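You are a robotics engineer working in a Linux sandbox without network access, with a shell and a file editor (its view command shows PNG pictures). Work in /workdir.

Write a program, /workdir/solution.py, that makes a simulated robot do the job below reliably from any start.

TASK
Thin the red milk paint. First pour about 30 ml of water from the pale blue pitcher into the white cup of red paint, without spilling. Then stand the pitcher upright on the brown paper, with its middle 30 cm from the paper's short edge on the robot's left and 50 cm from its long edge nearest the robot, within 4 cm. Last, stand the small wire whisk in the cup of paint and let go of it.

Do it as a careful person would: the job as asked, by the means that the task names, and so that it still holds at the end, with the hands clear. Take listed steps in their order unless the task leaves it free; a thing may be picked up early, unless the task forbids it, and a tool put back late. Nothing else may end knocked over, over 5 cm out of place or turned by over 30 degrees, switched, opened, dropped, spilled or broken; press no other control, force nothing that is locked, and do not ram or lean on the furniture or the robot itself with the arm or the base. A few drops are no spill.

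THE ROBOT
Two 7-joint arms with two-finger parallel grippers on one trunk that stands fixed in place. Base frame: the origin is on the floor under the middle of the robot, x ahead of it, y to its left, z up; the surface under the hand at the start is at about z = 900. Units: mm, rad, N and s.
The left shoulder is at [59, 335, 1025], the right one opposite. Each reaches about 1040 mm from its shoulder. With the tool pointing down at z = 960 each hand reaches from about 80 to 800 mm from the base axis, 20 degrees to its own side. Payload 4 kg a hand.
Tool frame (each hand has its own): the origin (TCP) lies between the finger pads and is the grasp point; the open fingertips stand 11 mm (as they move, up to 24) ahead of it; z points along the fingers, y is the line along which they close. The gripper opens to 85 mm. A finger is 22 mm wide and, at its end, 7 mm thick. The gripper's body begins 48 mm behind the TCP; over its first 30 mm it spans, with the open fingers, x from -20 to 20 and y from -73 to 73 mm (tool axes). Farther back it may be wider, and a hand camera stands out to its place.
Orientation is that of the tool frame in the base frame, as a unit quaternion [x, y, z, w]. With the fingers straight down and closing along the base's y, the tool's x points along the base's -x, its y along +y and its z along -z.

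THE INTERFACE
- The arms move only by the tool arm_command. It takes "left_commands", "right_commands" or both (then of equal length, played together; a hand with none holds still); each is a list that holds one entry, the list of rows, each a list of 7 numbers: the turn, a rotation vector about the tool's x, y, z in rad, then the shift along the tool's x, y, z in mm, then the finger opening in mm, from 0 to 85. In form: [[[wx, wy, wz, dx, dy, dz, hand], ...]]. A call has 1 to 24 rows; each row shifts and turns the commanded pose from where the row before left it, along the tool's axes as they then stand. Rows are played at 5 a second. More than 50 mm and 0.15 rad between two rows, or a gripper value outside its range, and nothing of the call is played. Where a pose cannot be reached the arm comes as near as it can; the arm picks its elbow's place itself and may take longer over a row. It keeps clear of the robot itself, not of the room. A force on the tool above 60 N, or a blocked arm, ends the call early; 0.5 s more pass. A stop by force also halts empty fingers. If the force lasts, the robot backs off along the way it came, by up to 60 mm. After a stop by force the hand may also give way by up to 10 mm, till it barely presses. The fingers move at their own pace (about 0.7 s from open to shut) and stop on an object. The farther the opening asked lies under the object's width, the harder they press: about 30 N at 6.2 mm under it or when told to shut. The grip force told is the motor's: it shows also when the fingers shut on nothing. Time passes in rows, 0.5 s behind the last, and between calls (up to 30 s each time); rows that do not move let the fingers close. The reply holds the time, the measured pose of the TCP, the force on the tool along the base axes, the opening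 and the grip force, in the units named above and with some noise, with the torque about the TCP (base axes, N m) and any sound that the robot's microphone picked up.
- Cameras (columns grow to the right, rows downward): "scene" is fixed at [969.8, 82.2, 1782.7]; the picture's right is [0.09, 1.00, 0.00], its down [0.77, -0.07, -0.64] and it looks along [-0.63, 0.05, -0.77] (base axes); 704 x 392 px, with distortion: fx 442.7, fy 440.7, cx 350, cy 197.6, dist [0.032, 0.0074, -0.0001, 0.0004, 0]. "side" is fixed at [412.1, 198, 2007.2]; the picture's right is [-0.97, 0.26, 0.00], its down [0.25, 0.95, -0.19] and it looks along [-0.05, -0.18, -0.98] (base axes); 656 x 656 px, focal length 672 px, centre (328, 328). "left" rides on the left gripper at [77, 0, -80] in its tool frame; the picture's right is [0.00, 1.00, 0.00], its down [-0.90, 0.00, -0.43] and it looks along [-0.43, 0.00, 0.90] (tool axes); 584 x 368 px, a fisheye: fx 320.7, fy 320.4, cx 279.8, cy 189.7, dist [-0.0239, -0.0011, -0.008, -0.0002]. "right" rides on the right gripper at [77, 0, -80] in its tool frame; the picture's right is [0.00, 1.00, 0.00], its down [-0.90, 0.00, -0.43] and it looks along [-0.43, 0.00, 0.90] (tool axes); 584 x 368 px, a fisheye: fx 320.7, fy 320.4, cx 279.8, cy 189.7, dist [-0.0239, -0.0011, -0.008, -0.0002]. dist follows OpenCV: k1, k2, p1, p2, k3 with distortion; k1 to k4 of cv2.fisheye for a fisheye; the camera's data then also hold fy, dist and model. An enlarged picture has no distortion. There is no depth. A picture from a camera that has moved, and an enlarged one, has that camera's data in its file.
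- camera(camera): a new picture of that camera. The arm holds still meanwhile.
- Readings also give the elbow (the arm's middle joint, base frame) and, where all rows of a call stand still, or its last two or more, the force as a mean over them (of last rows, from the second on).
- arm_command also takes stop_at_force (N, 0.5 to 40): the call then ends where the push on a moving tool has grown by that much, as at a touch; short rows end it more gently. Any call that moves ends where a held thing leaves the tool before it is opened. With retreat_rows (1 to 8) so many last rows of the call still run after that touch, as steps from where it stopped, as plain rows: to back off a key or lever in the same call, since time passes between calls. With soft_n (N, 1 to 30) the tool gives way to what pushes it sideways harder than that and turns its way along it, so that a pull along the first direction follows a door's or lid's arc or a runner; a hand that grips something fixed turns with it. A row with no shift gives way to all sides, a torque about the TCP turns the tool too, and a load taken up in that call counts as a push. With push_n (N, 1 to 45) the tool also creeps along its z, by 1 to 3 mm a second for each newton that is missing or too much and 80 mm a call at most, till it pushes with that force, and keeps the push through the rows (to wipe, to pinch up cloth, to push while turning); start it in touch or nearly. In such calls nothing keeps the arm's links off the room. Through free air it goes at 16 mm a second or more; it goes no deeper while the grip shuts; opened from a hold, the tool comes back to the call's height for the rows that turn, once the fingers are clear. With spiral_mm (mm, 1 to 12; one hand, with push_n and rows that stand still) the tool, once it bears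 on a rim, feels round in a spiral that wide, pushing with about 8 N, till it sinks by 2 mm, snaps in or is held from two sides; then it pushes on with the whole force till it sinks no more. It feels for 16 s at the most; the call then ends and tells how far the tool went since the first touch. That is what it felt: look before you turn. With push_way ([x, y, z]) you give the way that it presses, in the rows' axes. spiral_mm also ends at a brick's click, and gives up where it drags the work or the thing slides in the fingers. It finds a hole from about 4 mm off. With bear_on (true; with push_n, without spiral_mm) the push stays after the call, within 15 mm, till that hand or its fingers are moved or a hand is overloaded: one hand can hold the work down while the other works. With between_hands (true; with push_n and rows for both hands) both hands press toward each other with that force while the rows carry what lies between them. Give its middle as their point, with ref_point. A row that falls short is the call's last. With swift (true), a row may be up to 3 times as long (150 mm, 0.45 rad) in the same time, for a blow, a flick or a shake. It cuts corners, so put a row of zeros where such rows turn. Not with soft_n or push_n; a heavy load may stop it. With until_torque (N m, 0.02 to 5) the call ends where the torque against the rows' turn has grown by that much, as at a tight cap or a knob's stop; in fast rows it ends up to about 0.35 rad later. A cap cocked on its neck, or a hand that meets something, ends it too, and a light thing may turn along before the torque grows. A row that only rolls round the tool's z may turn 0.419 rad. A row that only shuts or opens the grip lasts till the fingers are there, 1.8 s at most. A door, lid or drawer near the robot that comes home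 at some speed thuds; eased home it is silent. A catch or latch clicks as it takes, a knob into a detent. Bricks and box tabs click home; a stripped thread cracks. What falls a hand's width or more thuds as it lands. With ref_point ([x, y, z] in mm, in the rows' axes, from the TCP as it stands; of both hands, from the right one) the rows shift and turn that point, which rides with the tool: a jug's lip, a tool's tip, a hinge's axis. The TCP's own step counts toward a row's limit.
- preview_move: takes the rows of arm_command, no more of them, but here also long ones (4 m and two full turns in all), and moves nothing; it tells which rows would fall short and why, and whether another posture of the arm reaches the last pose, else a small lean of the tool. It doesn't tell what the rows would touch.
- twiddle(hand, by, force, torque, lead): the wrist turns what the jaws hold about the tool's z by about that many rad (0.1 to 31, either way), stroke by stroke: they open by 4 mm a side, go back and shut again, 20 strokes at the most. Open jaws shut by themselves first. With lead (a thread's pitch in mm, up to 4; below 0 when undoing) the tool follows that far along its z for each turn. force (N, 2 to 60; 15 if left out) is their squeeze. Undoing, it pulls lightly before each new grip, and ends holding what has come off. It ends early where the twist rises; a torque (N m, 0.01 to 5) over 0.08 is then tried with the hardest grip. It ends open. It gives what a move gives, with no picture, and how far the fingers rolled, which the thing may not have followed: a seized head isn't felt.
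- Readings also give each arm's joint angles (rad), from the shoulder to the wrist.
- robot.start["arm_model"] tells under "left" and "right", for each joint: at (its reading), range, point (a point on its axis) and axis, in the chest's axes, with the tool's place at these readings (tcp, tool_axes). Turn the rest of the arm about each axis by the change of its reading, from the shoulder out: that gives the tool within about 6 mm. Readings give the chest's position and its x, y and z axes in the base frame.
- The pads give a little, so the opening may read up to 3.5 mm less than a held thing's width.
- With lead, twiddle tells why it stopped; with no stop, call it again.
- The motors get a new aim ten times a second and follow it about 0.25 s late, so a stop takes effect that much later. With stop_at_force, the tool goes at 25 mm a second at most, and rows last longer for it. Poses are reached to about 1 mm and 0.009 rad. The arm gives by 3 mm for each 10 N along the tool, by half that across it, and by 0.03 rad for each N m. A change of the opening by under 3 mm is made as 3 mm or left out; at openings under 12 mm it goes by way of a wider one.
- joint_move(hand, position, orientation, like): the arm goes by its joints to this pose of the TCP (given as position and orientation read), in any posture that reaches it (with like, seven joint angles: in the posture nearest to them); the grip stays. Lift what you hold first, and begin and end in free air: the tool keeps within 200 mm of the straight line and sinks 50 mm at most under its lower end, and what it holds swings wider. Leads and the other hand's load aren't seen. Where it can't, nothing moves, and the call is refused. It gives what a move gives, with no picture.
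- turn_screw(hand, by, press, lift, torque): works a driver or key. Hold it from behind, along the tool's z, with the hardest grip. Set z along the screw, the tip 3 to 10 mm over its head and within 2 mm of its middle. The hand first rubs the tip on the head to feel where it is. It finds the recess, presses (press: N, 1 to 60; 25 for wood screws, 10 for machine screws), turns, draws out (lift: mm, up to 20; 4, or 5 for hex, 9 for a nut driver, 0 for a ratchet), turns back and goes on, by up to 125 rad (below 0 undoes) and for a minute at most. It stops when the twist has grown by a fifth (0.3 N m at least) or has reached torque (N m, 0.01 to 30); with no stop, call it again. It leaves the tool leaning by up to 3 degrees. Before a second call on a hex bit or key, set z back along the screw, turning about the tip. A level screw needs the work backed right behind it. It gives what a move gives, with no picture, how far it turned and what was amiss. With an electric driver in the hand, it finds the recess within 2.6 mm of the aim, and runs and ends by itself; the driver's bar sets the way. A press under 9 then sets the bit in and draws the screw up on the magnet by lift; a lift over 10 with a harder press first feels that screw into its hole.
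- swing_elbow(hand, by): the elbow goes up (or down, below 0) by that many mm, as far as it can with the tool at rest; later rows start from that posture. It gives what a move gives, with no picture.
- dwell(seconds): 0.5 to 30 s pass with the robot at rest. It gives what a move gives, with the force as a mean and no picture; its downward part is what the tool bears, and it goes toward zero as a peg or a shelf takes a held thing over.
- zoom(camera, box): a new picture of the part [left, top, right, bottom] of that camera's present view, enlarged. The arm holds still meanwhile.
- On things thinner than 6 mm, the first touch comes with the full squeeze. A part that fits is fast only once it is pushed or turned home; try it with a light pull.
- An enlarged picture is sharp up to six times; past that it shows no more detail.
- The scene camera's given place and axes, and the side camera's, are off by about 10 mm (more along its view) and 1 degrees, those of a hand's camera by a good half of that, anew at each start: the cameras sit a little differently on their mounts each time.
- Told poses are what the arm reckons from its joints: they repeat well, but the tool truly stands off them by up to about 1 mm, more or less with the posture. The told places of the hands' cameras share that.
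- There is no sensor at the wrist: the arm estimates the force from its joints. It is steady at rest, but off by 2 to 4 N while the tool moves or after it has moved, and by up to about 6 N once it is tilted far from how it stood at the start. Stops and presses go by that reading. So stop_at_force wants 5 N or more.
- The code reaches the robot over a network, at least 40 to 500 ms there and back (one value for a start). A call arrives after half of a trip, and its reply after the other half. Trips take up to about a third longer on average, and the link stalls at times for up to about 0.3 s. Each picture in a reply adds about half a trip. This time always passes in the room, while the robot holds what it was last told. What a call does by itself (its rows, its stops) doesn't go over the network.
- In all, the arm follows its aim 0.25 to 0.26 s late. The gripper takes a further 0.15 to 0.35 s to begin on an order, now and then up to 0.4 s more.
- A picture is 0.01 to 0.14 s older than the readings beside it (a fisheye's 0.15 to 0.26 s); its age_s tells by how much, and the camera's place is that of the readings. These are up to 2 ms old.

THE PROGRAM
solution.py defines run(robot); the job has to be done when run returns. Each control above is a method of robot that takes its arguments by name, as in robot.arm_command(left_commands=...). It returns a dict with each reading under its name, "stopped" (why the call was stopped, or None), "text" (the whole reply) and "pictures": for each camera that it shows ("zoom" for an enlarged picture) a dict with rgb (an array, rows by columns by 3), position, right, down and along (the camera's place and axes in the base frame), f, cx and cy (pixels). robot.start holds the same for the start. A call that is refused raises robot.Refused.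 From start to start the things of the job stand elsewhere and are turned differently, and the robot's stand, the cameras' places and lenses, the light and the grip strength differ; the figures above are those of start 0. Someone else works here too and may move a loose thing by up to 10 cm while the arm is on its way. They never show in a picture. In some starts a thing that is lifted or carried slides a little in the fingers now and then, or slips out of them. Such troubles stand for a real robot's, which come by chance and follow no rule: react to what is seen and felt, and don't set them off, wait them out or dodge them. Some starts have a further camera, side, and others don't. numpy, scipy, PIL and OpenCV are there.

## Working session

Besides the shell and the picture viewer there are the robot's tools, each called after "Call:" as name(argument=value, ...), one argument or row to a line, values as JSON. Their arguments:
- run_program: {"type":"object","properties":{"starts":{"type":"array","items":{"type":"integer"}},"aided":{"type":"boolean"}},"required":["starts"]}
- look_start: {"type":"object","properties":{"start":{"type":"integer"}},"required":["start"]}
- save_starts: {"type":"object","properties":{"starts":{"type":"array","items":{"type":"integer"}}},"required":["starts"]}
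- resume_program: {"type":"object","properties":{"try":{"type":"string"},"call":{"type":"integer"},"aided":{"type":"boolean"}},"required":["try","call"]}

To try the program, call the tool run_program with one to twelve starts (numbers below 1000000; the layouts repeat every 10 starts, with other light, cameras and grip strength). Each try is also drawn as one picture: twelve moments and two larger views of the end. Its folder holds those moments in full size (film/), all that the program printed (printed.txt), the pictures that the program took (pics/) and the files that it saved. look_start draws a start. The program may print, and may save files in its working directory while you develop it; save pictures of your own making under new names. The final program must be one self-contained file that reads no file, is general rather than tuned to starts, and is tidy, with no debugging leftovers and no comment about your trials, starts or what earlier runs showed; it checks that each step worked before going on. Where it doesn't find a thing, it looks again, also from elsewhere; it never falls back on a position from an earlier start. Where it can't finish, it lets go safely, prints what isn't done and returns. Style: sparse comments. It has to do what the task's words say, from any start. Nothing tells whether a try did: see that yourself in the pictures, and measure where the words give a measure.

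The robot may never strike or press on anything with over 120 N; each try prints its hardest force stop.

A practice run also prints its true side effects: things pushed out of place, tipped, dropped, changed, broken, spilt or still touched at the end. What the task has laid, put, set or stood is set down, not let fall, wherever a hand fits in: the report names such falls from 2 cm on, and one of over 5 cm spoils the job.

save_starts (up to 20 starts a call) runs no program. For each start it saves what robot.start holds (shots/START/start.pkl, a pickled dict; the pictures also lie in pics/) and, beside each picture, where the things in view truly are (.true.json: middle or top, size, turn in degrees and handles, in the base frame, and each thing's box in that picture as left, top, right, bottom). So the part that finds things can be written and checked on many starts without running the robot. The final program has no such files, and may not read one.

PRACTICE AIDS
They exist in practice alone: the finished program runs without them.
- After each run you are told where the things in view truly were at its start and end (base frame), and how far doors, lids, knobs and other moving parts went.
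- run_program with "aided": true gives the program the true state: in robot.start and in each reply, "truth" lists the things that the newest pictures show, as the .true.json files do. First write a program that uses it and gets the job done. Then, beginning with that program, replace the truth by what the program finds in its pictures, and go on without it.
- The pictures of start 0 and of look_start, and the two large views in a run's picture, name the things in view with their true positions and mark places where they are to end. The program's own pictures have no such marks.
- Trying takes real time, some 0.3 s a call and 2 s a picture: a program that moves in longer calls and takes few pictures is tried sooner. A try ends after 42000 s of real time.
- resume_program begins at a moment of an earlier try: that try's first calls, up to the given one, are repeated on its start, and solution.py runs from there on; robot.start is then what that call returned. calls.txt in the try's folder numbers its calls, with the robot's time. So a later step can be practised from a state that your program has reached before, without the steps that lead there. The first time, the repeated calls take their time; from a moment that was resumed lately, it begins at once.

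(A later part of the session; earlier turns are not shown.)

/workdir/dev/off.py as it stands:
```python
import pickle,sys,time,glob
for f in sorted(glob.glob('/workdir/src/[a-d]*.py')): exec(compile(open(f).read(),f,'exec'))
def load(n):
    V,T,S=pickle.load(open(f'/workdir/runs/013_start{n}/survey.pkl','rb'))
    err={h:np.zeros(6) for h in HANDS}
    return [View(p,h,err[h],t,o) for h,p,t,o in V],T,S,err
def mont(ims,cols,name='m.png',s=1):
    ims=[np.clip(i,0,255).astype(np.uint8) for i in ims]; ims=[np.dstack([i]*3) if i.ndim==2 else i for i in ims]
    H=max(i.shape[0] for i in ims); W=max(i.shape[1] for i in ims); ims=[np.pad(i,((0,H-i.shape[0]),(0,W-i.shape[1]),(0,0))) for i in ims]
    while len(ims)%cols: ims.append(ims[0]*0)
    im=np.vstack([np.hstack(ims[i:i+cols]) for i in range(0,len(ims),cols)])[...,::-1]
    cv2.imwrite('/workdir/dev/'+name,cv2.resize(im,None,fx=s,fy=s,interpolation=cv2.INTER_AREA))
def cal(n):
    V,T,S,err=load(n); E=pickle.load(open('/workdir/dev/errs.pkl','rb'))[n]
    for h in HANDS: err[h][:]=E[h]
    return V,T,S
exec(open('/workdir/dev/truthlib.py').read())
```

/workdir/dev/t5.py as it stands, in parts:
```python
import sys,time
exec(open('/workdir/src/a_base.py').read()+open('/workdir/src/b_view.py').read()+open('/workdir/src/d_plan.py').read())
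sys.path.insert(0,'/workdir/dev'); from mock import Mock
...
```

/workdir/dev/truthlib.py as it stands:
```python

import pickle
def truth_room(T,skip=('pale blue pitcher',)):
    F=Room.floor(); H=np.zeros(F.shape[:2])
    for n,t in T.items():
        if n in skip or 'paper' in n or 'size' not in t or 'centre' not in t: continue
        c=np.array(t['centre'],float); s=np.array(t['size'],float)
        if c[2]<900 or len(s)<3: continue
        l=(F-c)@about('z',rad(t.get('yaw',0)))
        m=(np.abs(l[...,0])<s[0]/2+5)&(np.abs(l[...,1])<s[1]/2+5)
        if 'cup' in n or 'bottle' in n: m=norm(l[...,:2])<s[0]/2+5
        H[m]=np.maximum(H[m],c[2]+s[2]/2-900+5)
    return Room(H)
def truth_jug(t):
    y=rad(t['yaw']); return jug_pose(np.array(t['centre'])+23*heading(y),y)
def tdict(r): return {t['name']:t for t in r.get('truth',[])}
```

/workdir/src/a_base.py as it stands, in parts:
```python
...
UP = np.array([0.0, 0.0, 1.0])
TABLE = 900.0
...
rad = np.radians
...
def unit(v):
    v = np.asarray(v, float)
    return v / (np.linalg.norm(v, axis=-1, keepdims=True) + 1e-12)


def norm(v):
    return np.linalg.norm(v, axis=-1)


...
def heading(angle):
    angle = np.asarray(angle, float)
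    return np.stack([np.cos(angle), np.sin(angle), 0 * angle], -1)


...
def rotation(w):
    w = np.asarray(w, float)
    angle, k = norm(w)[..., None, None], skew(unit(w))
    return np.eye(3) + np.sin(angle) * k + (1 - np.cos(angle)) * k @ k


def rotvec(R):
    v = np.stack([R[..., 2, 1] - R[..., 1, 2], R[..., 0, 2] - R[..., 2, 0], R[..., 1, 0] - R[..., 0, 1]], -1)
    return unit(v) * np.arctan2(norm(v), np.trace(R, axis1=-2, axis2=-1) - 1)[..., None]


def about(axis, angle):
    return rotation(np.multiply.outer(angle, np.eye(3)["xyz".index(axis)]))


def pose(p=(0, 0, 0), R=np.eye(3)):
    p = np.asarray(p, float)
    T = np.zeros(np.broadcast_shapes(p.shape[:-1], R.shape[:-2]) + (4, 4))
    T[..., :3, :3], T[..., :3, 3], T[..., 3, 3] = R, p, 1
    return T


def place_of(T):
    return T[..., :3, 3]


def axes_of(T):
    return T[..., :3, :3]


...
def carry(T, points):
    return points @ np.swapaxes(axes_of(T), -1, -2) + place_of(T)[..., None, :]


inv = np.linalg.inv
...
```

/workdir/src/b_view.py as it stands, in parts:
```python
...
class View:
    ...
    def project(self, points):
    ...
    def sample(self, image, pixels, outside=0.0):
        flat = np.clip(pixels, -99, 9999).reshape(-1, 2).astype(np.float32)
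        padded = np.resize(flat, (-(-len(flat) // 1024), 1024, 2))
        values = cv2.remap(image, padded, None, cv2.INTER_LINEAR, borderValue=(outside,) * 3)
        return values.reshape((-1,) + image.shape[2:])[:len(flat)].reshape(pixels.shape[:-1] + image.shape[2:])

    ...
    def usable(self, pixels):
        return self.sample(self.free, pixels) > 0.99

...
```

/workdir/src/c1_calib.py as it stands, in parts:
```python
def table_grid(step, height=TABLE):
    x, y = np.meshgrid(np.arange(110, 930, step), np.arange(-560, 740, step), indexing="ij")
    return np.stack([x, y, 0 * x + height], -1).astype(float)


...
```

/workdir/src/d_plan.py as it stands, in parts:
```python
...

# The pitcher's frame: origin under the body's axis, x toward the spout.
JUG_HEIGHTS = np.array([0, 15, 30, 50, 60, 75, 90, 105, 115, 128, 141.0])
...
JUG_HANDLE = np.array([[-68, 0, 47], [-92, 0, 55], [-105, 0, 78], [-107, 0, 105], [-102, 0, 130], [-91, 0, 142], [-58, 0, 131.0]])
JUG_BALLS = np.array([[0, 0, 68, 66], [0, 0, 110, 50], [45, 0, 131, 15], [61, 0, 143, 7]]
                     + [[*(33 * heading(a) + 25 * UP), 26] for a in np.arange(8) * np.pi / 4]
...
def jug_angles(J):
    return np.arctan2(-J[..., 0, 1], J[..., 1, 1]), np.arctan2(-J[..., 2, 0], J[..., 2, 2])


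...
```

```bash
cd /workdir; cat > src/c2_colour.py <<'E'


# ---------------------------------------------------------------- colours

def ramp(value, zero, one):
    return np.clip((value - zero) / (one - zero), 0, 1)


def tints(view):
    """Red over green, green over blue and brightness, as logarithms counted from the brown paper's."""
    if "tints" not in view.cache:
        r, g, b = np.moveaxis(np.log(cv2.GaussianBlur(view.rgb, (0, 0), 0.7) + 5), -1, 0)
        image = np.dstack([r - g, g - b, g])
        pixels = view.project(table_grid(16.0)[6:-4, 4:-26].reshape(-1, 3))
        samples = view.sample(image, pixels[view.usable(pixels)])
        if len(samples) < 10:
            samples = image[::16, ::16].reshape(-1, 3)
        warmth = samples[:, 0] + samples[:, 1]
        samples = samples[warmth >= np.percentile(warmth, 20)]
        alike = norm(samples[:, None, :2] - samples[:, :2]) < 0.05
        view.cache["tints"] = np.moveaxis(image - np.median(samples[alike[alike.sum(1).argmax()]], 0), -1, 0)
    return view.cache["tints"]


def colour(view, name):
    """How much each pixel has of the named colour, from 0 to 1."""
    if name not in view.cache:
        u, v, light = tints(view)
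        recipes = {
            "pale": lambda: ramp(u + v, -0.05, -0.3) * ramp(light, -1.3, -0.7),
            "blue": lambda: ramp(u, -0.04, -0.17) * ramp(v, 0.0, -0.08) * ramp(u - v, 0.16, 0.08) * ramp(light, -1.3, -0.7),
            "red": lambda: ramp(u - v, 0.15, 0.6),
            "cup": lambda: np.maximum(ramp(v, -0.03, -0.17) * ramp(light, -0.9, -0.4), colour(view, "red")),
            "paper": lambda: ramp(np.hypot(u, 0.8 * v), 0.12, 0.07) * ramp(light, -1.1, -0.8),
            "wood": lambda: ramp(u + v, 0.05, 0.15) * ramp(u - v, 0.25, 0.15) * ramp(v, 0.7, 0.6) * ramp(light, 0.0, -0.15),
        }
        view.cache[name] = recipes[name]().astype(np.float32)
    return view.cache[name]


def layer(views, name, grid):
    """The colour at each grid point, as the mean of the views that show the point."""
    total, count = 0.0, 0.0
    for view in views:
        pixels = view.project(grid)
        seen = view.usable(pixels)
        total, count = total + seen * view.sample(colour(view, name), pixels), count + seen
    return (total / np.maximum(count, 1)).astype(np.float32), count > 0


# ---------------------------------------------------------------- shapes, as lists of convex parts

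def ring(radius, height):
    return radius * heading(np.arange(48) * np.pi / 24) + height * UP


def lathe(rings):
    return [np.r_[a, b] for a, b in zip(rings, rings[1:])]


def tube(points, width, thickness):
    """Rings along a curve in the xz plane."""
    across = np.cross(unit(np.gradient(points, axis=0)), [0, 1, 0])
    c, s, _ = heading(np.arange(12) * np.pi / 6).T[..., None]
    return [p + c * a * thickness / 2 + s * [0, width / 2, 0] for p, a in zip(points, across)]


def spouted(points, reach, rise):
    share = np.exp(-(np.arctan2(points[:, 1], points[:, 0]) / 0.42) ** 2)[:, None]
    return points + share * [reach, 0, rise]


# The pitcher's frame: origin under the body's axis, x toward the spout.
JUG_RINGS = [spouted(ring(radius, height), reach, rise) for height, radius, reach, rise in [
    (0, 42, 0, 0), (15, 53, 0, 0), (30, 62, 0, 0), (50, 67, 0, 0), (60, 67, 0, 0), (75, 63, 0, 0), (90, 57, 0, 0),
    (105, 50, 0, 0), (115, 48, 1, 0), (128, 49, 5, 2), (141, 54, 14, 7)]]
JUG_LIP = np.array([68, 0, 148.0])
JUG_HANDLE = np.array([[-62, 0, 46], [-92, 0, 55], [-105, 0, 78], [-107, 0, 105], [-102, 0, 130], [-91, 0, 142], [-52, 0, 130.0]])
JUG_BODY = lathe(JUG_RINGS)
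JUG = JUG_BODY + lathe(tube(JUG_HANDLE, 16, 12))
CUP_RIM = 75.0
CUP = lathe([ring(44, 0), ring(53, 69), ring(56, 71), ring(56, CUP_RIM)])
# The whisk's frame: origin in the middle of the handle, x toward the wires.
WHISK_HANDLE = lathe(tube(np.array([[-42, 0, 0], [42, 0, 0.0]]), 11, 11))


def silhouette(view, T, shape):
    mask = np.zeros(view.rgb.shape[:2], np.uint8)
    for part in shape:
        corners = np.clip(view.project(carry(T, part)), -2000, 2000)
        cv2.fillConvexPoly(mask, cv2.convexHull(np.round(corners * 16).astype(np.int32)), 1, shift=4)
    return mask


def outline(view, T, shape):
    """Points of the shape on its outline in the view, and the outward directions in the picture."""
    hulls, points, normals = [], [], []
    for part in shape:
        pixels = view.project(carry(T, part))
        order = cv2.convexHull(pixels.astype(np.float32), returnPoints=False).ravel()
        for a, b in zip(order, np.roll(order, -1)):
            side = pixels[b] - pixels[a]
            t = (np.arange(min(int(norm(side) / 3) + 1, 30)) + 0.5) / min(int(norm(side) / 3) + 1, 30)
            points.append(part[a] + np.outer(t, part[b] - part[a]))
            normals.append(np.tile(unit([side[1], -side[0]]), (len(t), 1)))
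    points, normals = np.concatenate(points), np.concatenate(normals)
    pixels = view.project(carry(T, points))
    mask = silhouette(view, T, shape).astype(np.float32)
    outer = (view.sample(mask, pixels + 1.8 * normals) < 0.1) & (view.sample(mask, pixels + 5 * normals) < 0.1)
    return points[outer], normals[outer]


def edges_near(view, name, pixels, normals, reach):
    """How far out along each normal the colour ends, and how clearly."""
    steps = np.linspace(-1.5, 1.5, 37) * reach
    lines = pixels[:, None] + steps[:, None] * normals[:, None]
    profile = view.sample(colour(view, name), lines)
    fall = -ndimage.gaussian_filter1d(profile, 2.5, axis=1, order=1)[:, 6:-6] * 6.3
    fall *= np.exp(-0.3 * (steps[6:-6] / reach) ** 2)
    weights = np.maximum(fall - 0.7 * fall.max(1, keepdims=True), 1e-9)
    weights *= np.abs(np.arange(25) - fall.argmax(1)[:, None]) < 4
    return weights @ steps[6:-6] / weights.sum(1), fall.max(1) * view.usable(lines).all(1)


def fit_shape(views, name, shape, T, freedom, reaches=(14, 8, 4, 3)):
    """Moves the shape till its outline lies on the colour's edges; freedom is the likely error of the pose, in its
    own axes. Also gives the share of the visible outline that found an edge."""
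    freedom, x = np.array(freedom, float), np.zeros(6)

    def moved(x):
        return T @ pose(x[:3] * freedom[:3], rotation(x[3:] * freedom[3:]))

    for reach in reaches:
        found, shown = [], 0
        for view in views:
            points, normals = outline(view, moved(x), shape)
            pixels = view.project(carry(moved(x), points))
            scale = view.focal[0] / norm(place_of(T) - view.eye)
            out, clear = edges_near(view, name, pixels, normals, max(reach * scale, 3))
            good, shown = clear > 0.25, shown + view.usable(pixels).sum()
            found.append((view, points[good], normals[good], (pixels * normals).sum(1)[good] + out[good], max(scale, 0.8)))

        def misfit(x):
            return np.concatenate([((view.project(carry(moved(x), points)) * normals).sum(1) - at) / scale / (reach / 3)
                                   for view, points, normals, at, scale in found] + [x])

        fit = optimize.least_squares(misfit, x, loss="cauchy")
        x = fit.x
    return moved(x), (np.abs(fit.fun[:-6]) < 2.2).sum() / max(shown, 60)
E
cat > src/c3_find.py <<'E'


# ---------------------------------------------------------------- finding things

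def disc(inner, outer, step):
    reach = np.arange(-(outer // step), outer // step + 1) * step
    distance = np.hypot(*np.meshgrid(reach, reach))
    kernel = ((distance >= inner) & (distance <= outer)).astype(np.float32)
    return kernel / kernel.sum()


def best_spot(score, grid, near):
    if near is not None:
        score = score * (norm(grid[..., :2] - near[:2]) < 190)
    i = np.unravel_index(score.argmax(), score.shape)
    return np.r_[grid[i][:2], TABLE], score[i]


def find_jug(views, near=None):
    step = 5.0
    grid = table_grid(step)
    score = sum(cv2.filter2D(layer(views, "blue", grid + height * UP)[0], -1, disc(0, radius, step))
                for height, radius in ((20, 52), (60, 64), (120, 48))) / 3
    spot, score = best_spot(score, grid, near)
    if score < 0.45:
        return None
    T, _ = fit_shape(views, "blue", JUG_BODY, pose(spot), [20, 20, 0, 0, 0, 0], (25, 10))
    turned = T @ pose(R=about("z", rad(np.arange(0, 360, 8.0))))
    gains = [(2 * colour(view, "blue") - 0.8) * view.free for view in views]
    covered = [sum(gain[silhouette(view, J, JUG[-8:]) > body].sum() for view, gain, body in zip(views, gains, bodies))
               for bodies in [[silhouette(view, T, JUG_BODY[:-2]) for view in views]] for J in turned]
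    T, share = fit_shape(views, "blue", JUG, turned[np.argmax(covered)], [20, 20, 0, 0, 0, 0.3], (10, 6, 4, 3))
    return T, share


def find_cup(views, near=None):
    step = 4.0
    grid = table_grid(step)
    paint = cv2.filter2D(layer(views, "red", grid + 44 * UP)[0], -1, disc(0, 40, step))
    rim = cv2.filter2D(layer(views, "pale", grid + 72 * UP)[0], -1, disc(48, 56, step))
    spot, score = best_spot(np.minimum(paint, 0.7) * rim, grid, near)
    if score < 0.15:
        return None
    T, share = fit_shape(views, "cup", CUP, pose(spot), [20, 20, 0, 0, 0, 0])
    return T, share, score


def find_whisk(views, near=None):
    """The whisk lying on the table: a thin red bar with pale wires at one end."""
    step = 2.0
    grid = table_grid(step, TABLE + 8)
    (red, seen), (pale, _) = layer(views, "red", grid), layer(views, "pale", grid)
    i, j = np.nonzero((red > 0.5) & (norm(grid[..., :2] - near[:2]) < 190 if near is not None else True))
    if not len(i):
        return None
    yaws = rad(np.arange(0, 360, 4.0))

    def probe(image, xs, ys):
        offsets = np.einsum("yab,pb->pya", about("z", yaws), [[x, y, 0] for x in xs for y in ys]) / step
        padded = np.pad(image, 60)
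        return np.mean([padded[i[:, None] + 60 + o[:, 0], j[:, None] + 60 + o[:, 1]] for o in np.round(offsets).astype(int)], 0)

    length = np.linspace(-36, 36, 7)
    flanks = probe(red, length, [-10, 10])
    score = probe(red, length, [0]) - flanks - probe(red, [-50, 52, 60], [0]) + np.minimum(probe(pale, [52, 60, 68, 76], [-2, 2]), 0.4)
    k, y = np.unravel_index(score.argmax(), score.shape)
    if score[k, y] < 0.6:
        return None
    T = pose(grid[i[k], j[k]], about("z", yaws[y]) @ about("y", -rad(4.5)))
    T, share = fit_shape(views, "red", WHISK_HANDLE, T, [6, 6, 0, 0, 0, 0.1], (5, 3, 3))
    return T, share, score[k, y]


def fit_line(along, across):
    """Slope and offset of the line that most of the points lie on."""
    slopes = np.linspace(-0.3, 0.3, 61)
    offsets = across - np.outer(slopes, along)
    votes = np.exp(-0.5 * ((offsets[:, :, None] - offsets[:, None]) / 6) ** 2).sum(2)
    s, k = np.unravel_index(votes.argmax(), votes.shape)
    close = np.abs(offsets[s] - offsets[s, k]) < 12
    return np.polyfit(along[close], across[close], 1), close.sum()


def find_paper(views):
    """The paper's left and near edges, as y over x and x over y."""
    step = 4.0
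    grid = table_grid(step) - [30, 0, 0]
    paper, seen = layer(views, "paper", grid)
    labels, count = ndimage.label(ndimage.binary_opening(paper > 0.5, iterations=2))
    sheet = labels == 1 + np.bincount(labels.ravel(), minlength=2)[1:].argmax()
    rows, columns = np.flatnonzero(sheet.sum(1) > 40), np.flatnonzero(sheet.sum(0) > 40)
    last, first = sheet.shape[1] - 1 - sheet[rows, ::-1].argmax(1), sheet[:, columns].argmax(0)
    left = grid[rows, last][seen[rows, np.minimum(last + 3, sheet.shape[1] - 1)]]
    near = grid[first, columns][seen[np.maximum(first - 3, 0), columns]]
    return fit_line(left[:, 0], left[:, 1] + step / 2), fit_line(near[:, 1], near[:, 0] - step / 2),paper,left,near
E
python - <<'E'
s=open('/workdir/src/d_plan.py').read()
a=s.index("# The pitcher's frame"); b=s.index("JUG_BALLS =")
open('/workdir/src/d_plan.py','w').write(s[:a]+s[b:])
E
cat > dev/t13.py <<'E'
exec(open('/workdir/dev/off.py').read())
ims=[]
for n in range(20,30):
    V,T,S=cal(n); t=time.time(); out='%d'%n
    r=find_jug(V); t1=time.time(); Jt=truth_jug(T['pale blue pitcher']); d=inv(Jt)@r[0]; out+=' jug %s %.1f sh %.2f %.1fs'%(np.round(d[:2,3],1),np.degrees(rotvec(axes_of(d))[2]),r[1],t1-t)
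    r=find_cup(V); out+=' cup %s sh %.2f %.2f'%(np.round(place_of(r[0])[:2]-T['paint cup']['centre'][:2],1),r[1],r[2]); t2=time.time()
    r=find_whisk(V); out+=' whisk %s %.1f sh %.2f %.2f %.1fs'%(np.round(place_of(r[0])[:2]-T['mini whisk']['centre'][:2],1),np.degrees(jug_angles(r[0])[0]),r[1],r[2],time.time()-t2)
    (l,nl),(m,nm),paper,L,N=find_paper(V); o=np.array(T['mini whisk']['centre'][:2])-[316,-49]; out+=' left %.0f %.3f near %.0f %.3f'%(np.polyval(l,648+o[0])-o[1],l[0],np.polyval(m,75+o[1])-o[0],m[0])
    print(out); im=np.dstack([paper*200]*3)
    for p in np.r_[L,N]: im[int((p[0]-80)/4),int((p[1]+560)/4)]=(255,0,0)
    ims.append(im[::-1,::-1])
mont(ims,5)
E
python -W ignore dev/t13.py
```

```text
20 jug [-4.3  0.4] 2.9 sh 0.77 2.0s cup [0.6 6.1] sh 0.45 0.48 whisk [-34.6   4.9] -6.1 sh 0.92 1.36 0.8s left 367 0.012 near 164 0.030
21 jug [-2.8  0.6] 2.0 sh 0.68 1.9s cup [-2.6 -4.3] sh 0.42 0.49 whisk [-36.1   4.5] -6.0 sh 0.90 1.36 0.8s left 369 0.014 near 160 0.025
22 jug [-3.2 -0.5] -1.9 sh 0.77 1.9s cup [1.1 4.5] sh 0.42 0.51 whisk [-36.8   3.5] -6.0 sh 0.92 1.34 0.9s left 370 0.015 near 161 0.026
23 jug [-2.7  0.2] -3.1 sh 0.82 2.0s cup [2.9 2. ] sh 0.76 0.19 whisk [-38.    6.1] -6.1 sh 0.91 1.34 0.8s left 369 0.011 near 160 0.036
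24 jug [-3.5 -1.1] 2.0 sh 0.79 1.9s cup [4.3 3.6] sh 0.39 0.48 whisk [-39.2   4. ] -6.0 sh 0.87 1.39 1.0s left 370 0.017 near 162 0.023
25 jug [-2.3  0.6] 3.0 sh 0.78 2.0s cup [2.3 3.2] sh 0.42 0.47 whisk [-36.9   2.9] -5.9 sh 0.93 1.34 0.8s left 371 0.018 near 160 0.027
26 jug [-3.1  0.5] 3.5 sh 0.77 2.0s cup [5.2 1.6] sh 0.59 0.59 whisk [-35.6   4.6] -5.8 sh 0.93 1.35 0.8s left 376 0.035 near 162 0.025
27 jug [-4.4 -1.1] -2.5 sh 0.81 2.0s cup [4.2 1.9] sh 0.63 0.36 whisk [-35.7   4.2] -6.0 sh 0.87 1.35 0.9s left 370 0.014 near 162 0.028
28 jug [-4.1 -1.2] -2.6 sh 0.77 2.0s cup [ 4.7 -0.2] sh 0.59 0.43 whisk [-35.8   4.7] -5.8 sh 0.90 1.37 0.8s left 368 0.008 near 162 0.023
29 jug [-2.6 -0.6] -2.8 sh 0.80 2.0s cup [ 3.5 -6.7] sh 0.44 0.46 whisk [-36.4   2.9] -6.2 sh 0.92 1.34 0.9s left 368 0.012 near 161 0.032
```

View /workdir/dev/m.png

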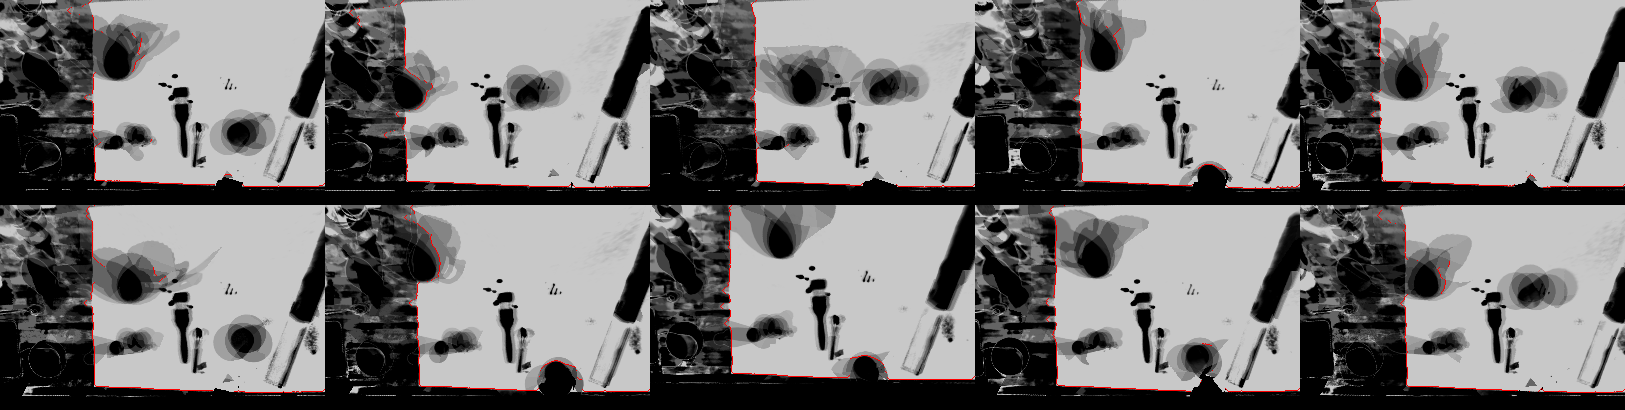

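```bash
cd /workdir; ls -la src dev; wc -l src/*.py; cat src/a_base.py
```

```text
dev:
total 12848
drwxr-xr-x 2 agent agent    4096 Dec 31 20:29 .
drwxr-xr-x 9 agent agent    4096 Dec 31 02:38 ..
-rw-r--r-- 1 agent agent    1140 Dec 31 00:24 e1.py
-rw-r--r-- 1 agent agent     956 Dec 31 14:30 e10.py
-rw-r--r-- 1 agent agent    1327 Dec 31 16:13 e11.py
-rw-r--r-- 1 agent agent     436 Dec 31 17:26 e12.py
-rw-r--r-- 1 agent agent    4974 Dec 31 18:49 e13.py
-rw-r--r-- 1 agent agent     681 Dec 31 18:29 e14.py
-rw-r--r-- 1 agent agent    5017 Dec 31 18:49 e15.py
-rw-r--r-- 1 agent agent    2468 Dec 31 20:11 e16.py
-rw-r--r-- 1 agent agent     903 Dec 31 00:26 e2.py
-rw-r--r-- 1 agent agent     991 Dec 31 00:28 e3.py
-rw-r--r-- 1 agent agent    1064 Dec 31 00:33 e4.py
-rw-r--r-- 1 agent agent    2255 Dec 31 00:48 e5.py
-rw-r--r-- 1 agent agent     868 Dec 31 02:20 e6.py
-rw-r--r-- 1 agent agent    2079 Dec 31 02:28 e7.py
-rw-r--r-- 1 agent agent    1625 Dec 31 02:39 e8.py
-rw-r--r-- 1 agent agent    4518 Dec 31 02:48 e9.py
-rw-r--r-- 1 agent agent     490 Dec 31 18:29 e9lib.py
-rw-r--r-- 1 agent agent    1793 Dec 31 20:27 errs.pkl
-rw-r--r-- 1 agent agent    1102 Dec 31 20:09 halo.py
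-rw-r--r-- 1 agent agent    5248 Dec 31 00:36 kin.py
-rw-r--r-- 1 agent agent    3313 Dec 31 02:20 lib0.py
-rw-r--r-- 1 agent agent     698 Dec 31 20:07 logm.py
-rw-r--r-- 1 agent agent  523853 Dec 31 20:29 m.png
-rw-r--r-- 1 agent agent 1974825 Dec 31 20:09 m1.png
-rw-r--r-- 1 agent agent 1236477 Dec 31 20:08 m2.png
-rw-r--r-- 1 agent agent 1757390 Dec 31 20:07 m3.png
-rwxr-xr-x 1 agent agent     105 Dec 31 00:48 mk.sh
-rw-r--r-- 1 agent agent     186 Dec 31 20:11 mkvar.py
-rw-r--r-- 1 agent agent     620 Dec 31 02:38 mock.py
-rw-r--r-- 1 agent agent     631 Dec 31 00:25 mont.py
-rw-r--r-- 1 agent agent    1013 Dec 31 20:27 off.py
-rw-r--r-- 1 agent agent     348 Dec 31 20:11 par.py
-rw-r--r-- 1 agent agent     160 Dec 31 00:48 quiet.py
-rw-r--r-- 1 agent agent    2036 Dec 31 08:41 resume.py
-rw-r--r-- 1 agent agent 2353724 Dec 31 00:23 sc_a.png
-rw-r--r-- 1 agent agent 1661155 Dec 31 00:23 sc_b.png
-rwxr-xr-x 1 agent agent     270 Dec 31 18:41 show.sh
-rw-r--r-- 1 agent agent     844 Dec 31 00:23 summ.py
-rw-r--r-- 1 agent agent 3416636 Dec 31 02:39 survey.pkl
-rw-r--r-- 1 agent agent     710 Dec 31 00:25 t1.py
-rw-r--r-- 1 agent agent     389 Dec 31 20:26 t10.py
-rw-r--r-- 1 agent agent     529 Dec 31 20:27 t11.py
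-rw-r--r-- 1 agent agent    1625 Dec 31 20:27 t12.py
-rw-r--r-- 1 agent agent     982 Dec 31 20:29 t13.py
-rw-r--r-- 1 agent agent    1093 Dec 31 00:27 t2.py
-rw-r--r-- 1 agent agent     644 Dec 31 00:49 t3.py
-rw-r--r-- 1 agent agent     853 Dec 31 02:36 t4.py
-rw-r--r-- 1 agent agent    2413 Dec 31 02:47 t5.py
-rw-r--r-- 1 agent agent    3182 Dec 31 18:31 t6.py
-rw-r--r-- 1 agent agent     498 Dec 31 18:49 t7.py
-rw-r--r-- 1 agent agent     525 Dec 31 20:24 t8.py
-rw-r--r-- 1 agent agent     495 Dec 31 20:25 t9.py
-rw-r--r-- 1 agent agent     731 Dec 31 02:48 truthlib.py
-rwxr-xr-x 1 agent agent     144 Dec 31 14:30 var.sh

src:
total 56
drwxr-xr-x 2 agent agent  4096 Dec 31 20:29 .
drwxr-xr-x 9 agent agent  4096 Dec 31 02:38 ..
-rw-r--r-- 1 agent agent 11694 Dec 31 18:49 a_base.py
-rw-r--r-- 1 agent agent  4556 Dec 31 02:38 b_view.py
-rw-r--r-- 1 agent agent  3638 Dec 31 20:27 c1_calib.py
-rw-r--r-- 1 agent agent  7167 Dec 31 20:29 c2_colour.py
-rw-r--r-- 1 agent agent  4489 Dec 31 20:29 c3_find.py
-rw-r--r-- 1 agent agent  5080 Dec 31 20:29 d_plan.py
  295 src/a_base.py
   93 src/b_view.py
   70 src/c1_calib.py
  149 src/c2_colour.py
   95 src/c3_find.py
  113 src/d_plan.py
  815 total
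"""Thin the red paint: pour 30 ml from the pitcher, stand the pitcher on the paper, stand the whisk in the cup."""
import copy

import cv2
import numpy as np
from scipy import ndimage, optimize

UP = np.array([0.0, 0.0, 1.0])
TABLE = 900.0
HANDS = ("left", "right")
rad = np.radians


class Trouble(Exception):
    """A step could not be done."""


# ---------------------------------------------------------------- geometry (poses are 4 x 4, also stacked)

def unit(v):
    v = np.asarray(v, float)
    return v / (np.linalg.norm(v, axis=-1, keepdims=True) + 1e-12)


def norm(v):
    return np.linalg.norm(v, axis=-1)


def wrap(angle):
    return (angle + np.pi) % (2 * np.pi) - np.pi


def heading(angle):
    angle = np.asarray(angle, float)
    return np.stack([np.cos(angle), np.sin(angle), 0 * angle], -1)


def skew(v):
    x, y, z = np.moveaxis(v, -1, 0)
    o = 0 * x
    return np.stack([o, -z, y, z, o, -x, -y, x, o], -1).reshape(v.shape[:-1] + (3, 3))


def rotation(w):
    w = np.asarray(w, float)
    angle, k = norm(w)[..., None, None], skew(unit(w))
    return np.eye(3) + np.sin(angle) * k + (1 - np.cos(angle)) * k @ k


def rotvec(R):
    v = np.stack([R[..., 2, 1] - R[..., 1, 2], R[..., 0, 2] - R[..., 2, 0], R[..., 1, 0] - R[..., 0, 1]], -1)
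    return unit(v) * np.arctan2(norm(v), np.trace(R, axis1=-2, axis2=-1) - 1)[..., None]


def about(axis, angle):
    return rotation(np.multiply.outer(angle, np.eye(3)["xyz".index(axis)]))


def pose(p=(0, 0, 0), R=np.eye(3)):
    p = np.asarray(p, float)
    T = np.zeros(np.broadcast_shapes(p.shape[:-1], R.shape[:-2]) + (4, 4))
    T[..., :3, :3], T[..., :3, 3], T[..., 3, 3] = R, p, 1
    return T


def place_of(T):
    return T[..., :3, 3]


def axes_of(T):
    return T[..., :3, :3]


def shifted(T, by):
    return pose(place_of(T) + by, axes_of(T))


def carry(T, points):
    return points @ np.swapaxes(axes_of(T), -1, -2) + place_of(T)[..., None, :]


inv = np.linalg.inv


def turn_between(A, B):
    return rotvec(np.swapaxes(axes_of(A), -1, -2) @ axes_of(B))


def blend(A, B, steps):
    """Poses after A up to B, along a new first axis."""
    t = np.arange(1, steps + 1) / steps
    A, B = np.broadcast_arrays(A, B)
    return pose(place_of(A) + np.multiply.outer(t, place_of(B) - place_of(A)),
                axes_of(A) @ rotation(np.multiply.outer(t, turn_between(A, B))))


def quaternion(R):
    m = R + R.T - np.trace(R) * np.eye(3)
    v = np.array([R[2, 1] - R[1, 2], R[0, 2] - R[2, 0], R[1, 0] - R[0, 1]])
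    return np.linalg.eigh(np.block([[m, v[:, None]], [v, np.trace(R)]]))[1][:, -1]


def from_quaternion(q):
    q = unit(q)
    k = skew(q[:3])
    return np.eye(3) + 2 * q[3] * k + 2 * k @ k


# ---------------------------------------------------------------- the arms

HAND_BALLS = np.array([[0, 4, 4, 13], [0, -4, 4, 13], [0, 10, -22, 15], [0, -10, -22, 15], [0, 24, -62, 22], [0, -24, -62, 22],
                       [0, 0, -105, 42], [0, 0, -155, 46], [77, 0, -85, 26], [58, 22, -178, 28], [58, -22, -178, 28]], float)
HAND_SPREAD = np.outer([0.5, -0.5, 0.5, -0.5, 0.34, -0.34, 0, 0, 0, 0, 0], [0, 1, 0])
LINK_BALLS = [(1, 3, t, 50) for t in np.linspace(0, 1, 7)] + [(3, 5, t, 47) for t in np.linspace(0.2, 1, 5)] \
    + [(5, 6, t, 46) for t in (0.35, 0.7)]
BALL_RADII = np.r_[[b[3] for b in LINK_BALLS], HAND_BALLS[:, 3]]
FINGERS = len(LINK_BALLS) + np.arange(4)
TRUNK_RADIUS = 45
CAMERA = pose([77, 0, -80], np.array([[0, 1, 0], unit([-0.9025, 0, -0.4308]), unit([-0.4308, 0, 0.9025])]).T)


class Arm:
    """Kinematics of one arm, for many postures at once."""

    def __init__(self, start, name):
        model = start["arm_model"][name]
        chest = pose(start["chest position"], np.array(start["chest axes"]).T)
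        self.at = np.array(model["at"])
        self.low, self.high = np.array(model["range"]).T
        self.points = carry(chest, np.array(model["point"]))
        self.axes = unit(np.array(model["axis"]) @ axes_of(chest).T)
        self.cross = skew(self.axes)
        self.tool = chest @ pose(model["tcp"], from_quaternion(quaternion(np.array(model["tool_axes"]).T)))
        self.shoulder = self.points[1]
        self.rng = np.random.default_rng(0)

    def forward(self, q):
        d = (q - self.at)[..., None, None]
        turns = np.eye(3) + np.sin(d) * self.cross + (1 - np.cos(d)) * (self.cross @ self.cross)
        R, t = np.tile(np.eye(3), (len(q), 1, 1)), np.zeros((len(q), 3))
        points, axes = np.empty((2, len(q), 7, 3))
        for i in range(7):
            points[:, i], axes[:, i] = R @ self.points[i] + t, R @ self.axes[i]
            R = R @ turns[:, i]
            t = points[:, i] - R @ self.points[i]
        return pose(t, R) @ self.tool, points, axes

    def solve(self, goal, q, rounds, margin=0.0):
        """Least joint change from q to each goal; also tells which goals were reached."""
        for i in range(rounds + 1):
            T, points, axes = self.forward(q)
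            miss = np.c_[(place_of(goal) - place_of(T)) / 300, rotvec(axes_of(goal) @ np.swapaxes(axes_of(T), 1, 2))]
            if i == rounds:
                return q, norm(miss) < 0.008
            miss *= np.minimum(1, 0.5 / (norm(miss) + 1e-9))[:, None]
            J = np.concatenate([np.cross(axes, place_of(T)[:, None] - points) / 300, axes], 2)
            push = (J @ miss[..., None])[..., 0]
            J[((q <= self.low + margin) & (push < 0)) | ((q >= self.high - margin) & (push > 0))] = 0
            step = J @ np.linalg.solve(np.swapaxes(J, 1, 2) @ J + 0.001 * np.eye(6), miss[..., None])
            q = np.clip(q + step[..., 0], self.low + margin, self.high - margin)

    def postures(self, goals, near, tries):
        """Different postures that reach the goals, with the index of each one's goal."""
        index = np.repeat(np.arange(len(goals)), tries)
        q = self.rng.uniform([-1.6, -0.3, -1.3, 0.5, -2.8, -1.9, -2.9], [2.2, 1.2, 1.3, 2, 2.8, 1.9, 2.9], (len(index), 7))
        q[::tries] = near
        q, reached = self.solve(goals[index], q, 25, 0.07)
        return q[reached], index[reached]

    def slack(self, q):
        return np.minimum(q - self.low, self.high - q).min(-1)

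    def balls(self, q, opening=85.0):
        T, points, _ = self.forward(q)
        links = np.stack([points[:, a] * (1 - t) + points[:, b] * t for a, b, t, _ in LINK_BALLS], 1)
        return np.concatenate([links, carry(T, HAND_BALLS[:, :3] + opening * HAND_SPREAD)], 1)

    def own_gap(self, balls):
        """Clearance from the trunk, from the arm's own foot and from its upper arm."""
        trunk = norm(balls[..., :2]) - BALL_RADII - TRUNK_RADIUS
        outer, radii = balls[:, 11:], BALL_RADII[11:]
        foot = np.linspace(self.shoulder - 200 * UP, self.shoulder, 4)
        inner = np.concatenate([np.broadcast_to(foot, (len(balls), 4, 3)), balls[:, 1:4]], 1)
        return np.minimum(trunk.min(1), (norm(outer[:, :, None] - inner[:, None]).min(2) - radii - 50).min(1))


def gap_between(balls, radii, others, other_radii):
    squares = (balls ** 2).sum(-1)[..., None] + (others ** 2).sum(-1) - 2 * balls @ others.T
    return (np.sqrt(np.maximum(squares, 0)) - radii[:, None] - other_radii).min((-1, -2))


# ---------------------------------------------------------------- the link to the robot

class Body:
    def __init__(self, robot):
        self.robot = robot
        self.now = dict(robot.start)
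        self.arms = {hand: Arm(robot.start, hand) for hand in HANDS}
        self.asked = {hand: min(85.0, self.now[hand + "_opening"]) for hand in HANDS}
        self.mount_error = {hand: np.zeros(6) for hand in HANDS}

    def call(self, name, **arguments):
        reply = getattr(self.robot, name)(**arguments)
        self.now.update(reply)
        return reply

    def tool(self, hand):
        return pose(self.now[hand + "_position"], from_quaternion(self.now[hand + "_orientation"]))

    def joints(self, hand):
        return np.array(self.now[hand + "_joint angles"])

    def balls(self, hand):
        return self.arms[hand].balls(self.joints(hand)[None], self.opening(hand))[0]

    def opening(self, hand):
        return self.now[hand + "_opening"]

    def force(self, hand):
        return np.array(self.now[hand + "_contact_force"])

    def wait(self, seconds):
        return self.call("dwell", seconds=seconds)

    def rows(self, hand, start, path):
        steps = inv(np.concatenate([start[None], path[:-1]])) @ path
        return np.c_[rotvec(axes_of(steps)), place_of(steps), np.full(len(path), self.asked[hand])].tolist()

    def follow(self, hand, waypoints, step=35.0, turn=0.1, ease=False, start=None, **options):
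        """Runs the tool through the waypoints, reckoned from start if given; tells why it stopped early, or None."""
        start = self.tool(hand) if start is None else start
        path = paced(np.concatenate([start[None], np.reshape(waypoints, (-1, 4, 4))]), step, turn, ease)
        for first in range(0, len(path), 24):
            part = path[first:first + 24]
            reply = self.call("arm_command", **{hand + "_commands": [self.rows(hand, start, part)]}, **options)
            if reply["stopped"]:
                return reply["stopped"]
            start = part[-1]
            miss = inv(start) @ self.tool(hand)
            if norm(place_of(miss)) > 14 or norm(rotvec(axes_of(miss))) > 0.08:
                return "out of reach"
        return None

    def shift(self, hand, by, step, **options):
        return self.follow(hand, [shifted(self.tool(hand), by)], step, **options)

    def set_fingers(self, hand, opening):
        self.asked[hand] = float(opening)
        self.call("arm_command", **{hand + "_commands": [[[0, 0, 0, 0, 0, 0, float(opening)]] * 2]})

    def jump(self, hand, q):
        """Goes to a posture by the joints; tells whether it got there."""
        goal = self.arms[hand].forward(q[None])[0][0]
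        try:
            reply = self.call("joint_move", hand=hand, position=place_of(goal).tolist(),
                              orientation=quaternion(axes_of(goal)).tolist(), like=q.tolist())
        except self.robot.Refused:
            return False
        return not reply["stopped"] and norm(place_of(self.tool(hand)) - place_of(goal)) < 10

    def look(self, camera):
        return self.view(camera, self.call("camera", camera=camera)["pictures"][camera])

    def zoom(self, camera, box):
        return self.view(camera, self.call("zoom", camera=camera, box=[int(v) for v in box])["pictures"]["zoom"])

    def view(self, camera, picture):
        if camera not in HANDS:
            return View(picture, camera)
        return View(picture, camera, self.mount_error[camera], self.tool(camera), self.opening(camera))


def paced(waypoints, step, turn, ease):
    """Rows of even length along the waypoints, shorter at each call's ends if eased."""
    A, B = waypoints[:-1], waypoints[1:]
    turns = turn_between(A, B)
    lengths = np.maximum(norm(place_of(B) - place_of(A)) / step, norm(turns) / turn) + 1e-9
    marks = np.r_[0, np.cumsum(lengths)]
    count = int(np.ceil(marks[-1]))
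    while True:
        k = np.arange(count)
        to_end = np.minimum(np.minimum(k % 24, 23 - k % 24), count - 1 - k)
        weights = np.minimum(1, (to_end + 1) / 4) if ease else np.ones(count)
        if weights.sum() >= marks[-1]:
            break
        count += 1
    at = np.cumsum(weights) / weights.sum() * marks[-1]
    i = np.clip(np.searchsorted(marks, at) - 1, 0, len(A) - 1)
    t = ((at - marks[i]) / lengths[i])[:, None]
    return pose(place_of(A)[i] * (1 - t) + place_of(B)[i] * t, axes_of(A)[i] @ rotation(turns[i] * t))


def other(hand):
    return HANDS[1 - HANDS.index(hand)]
```

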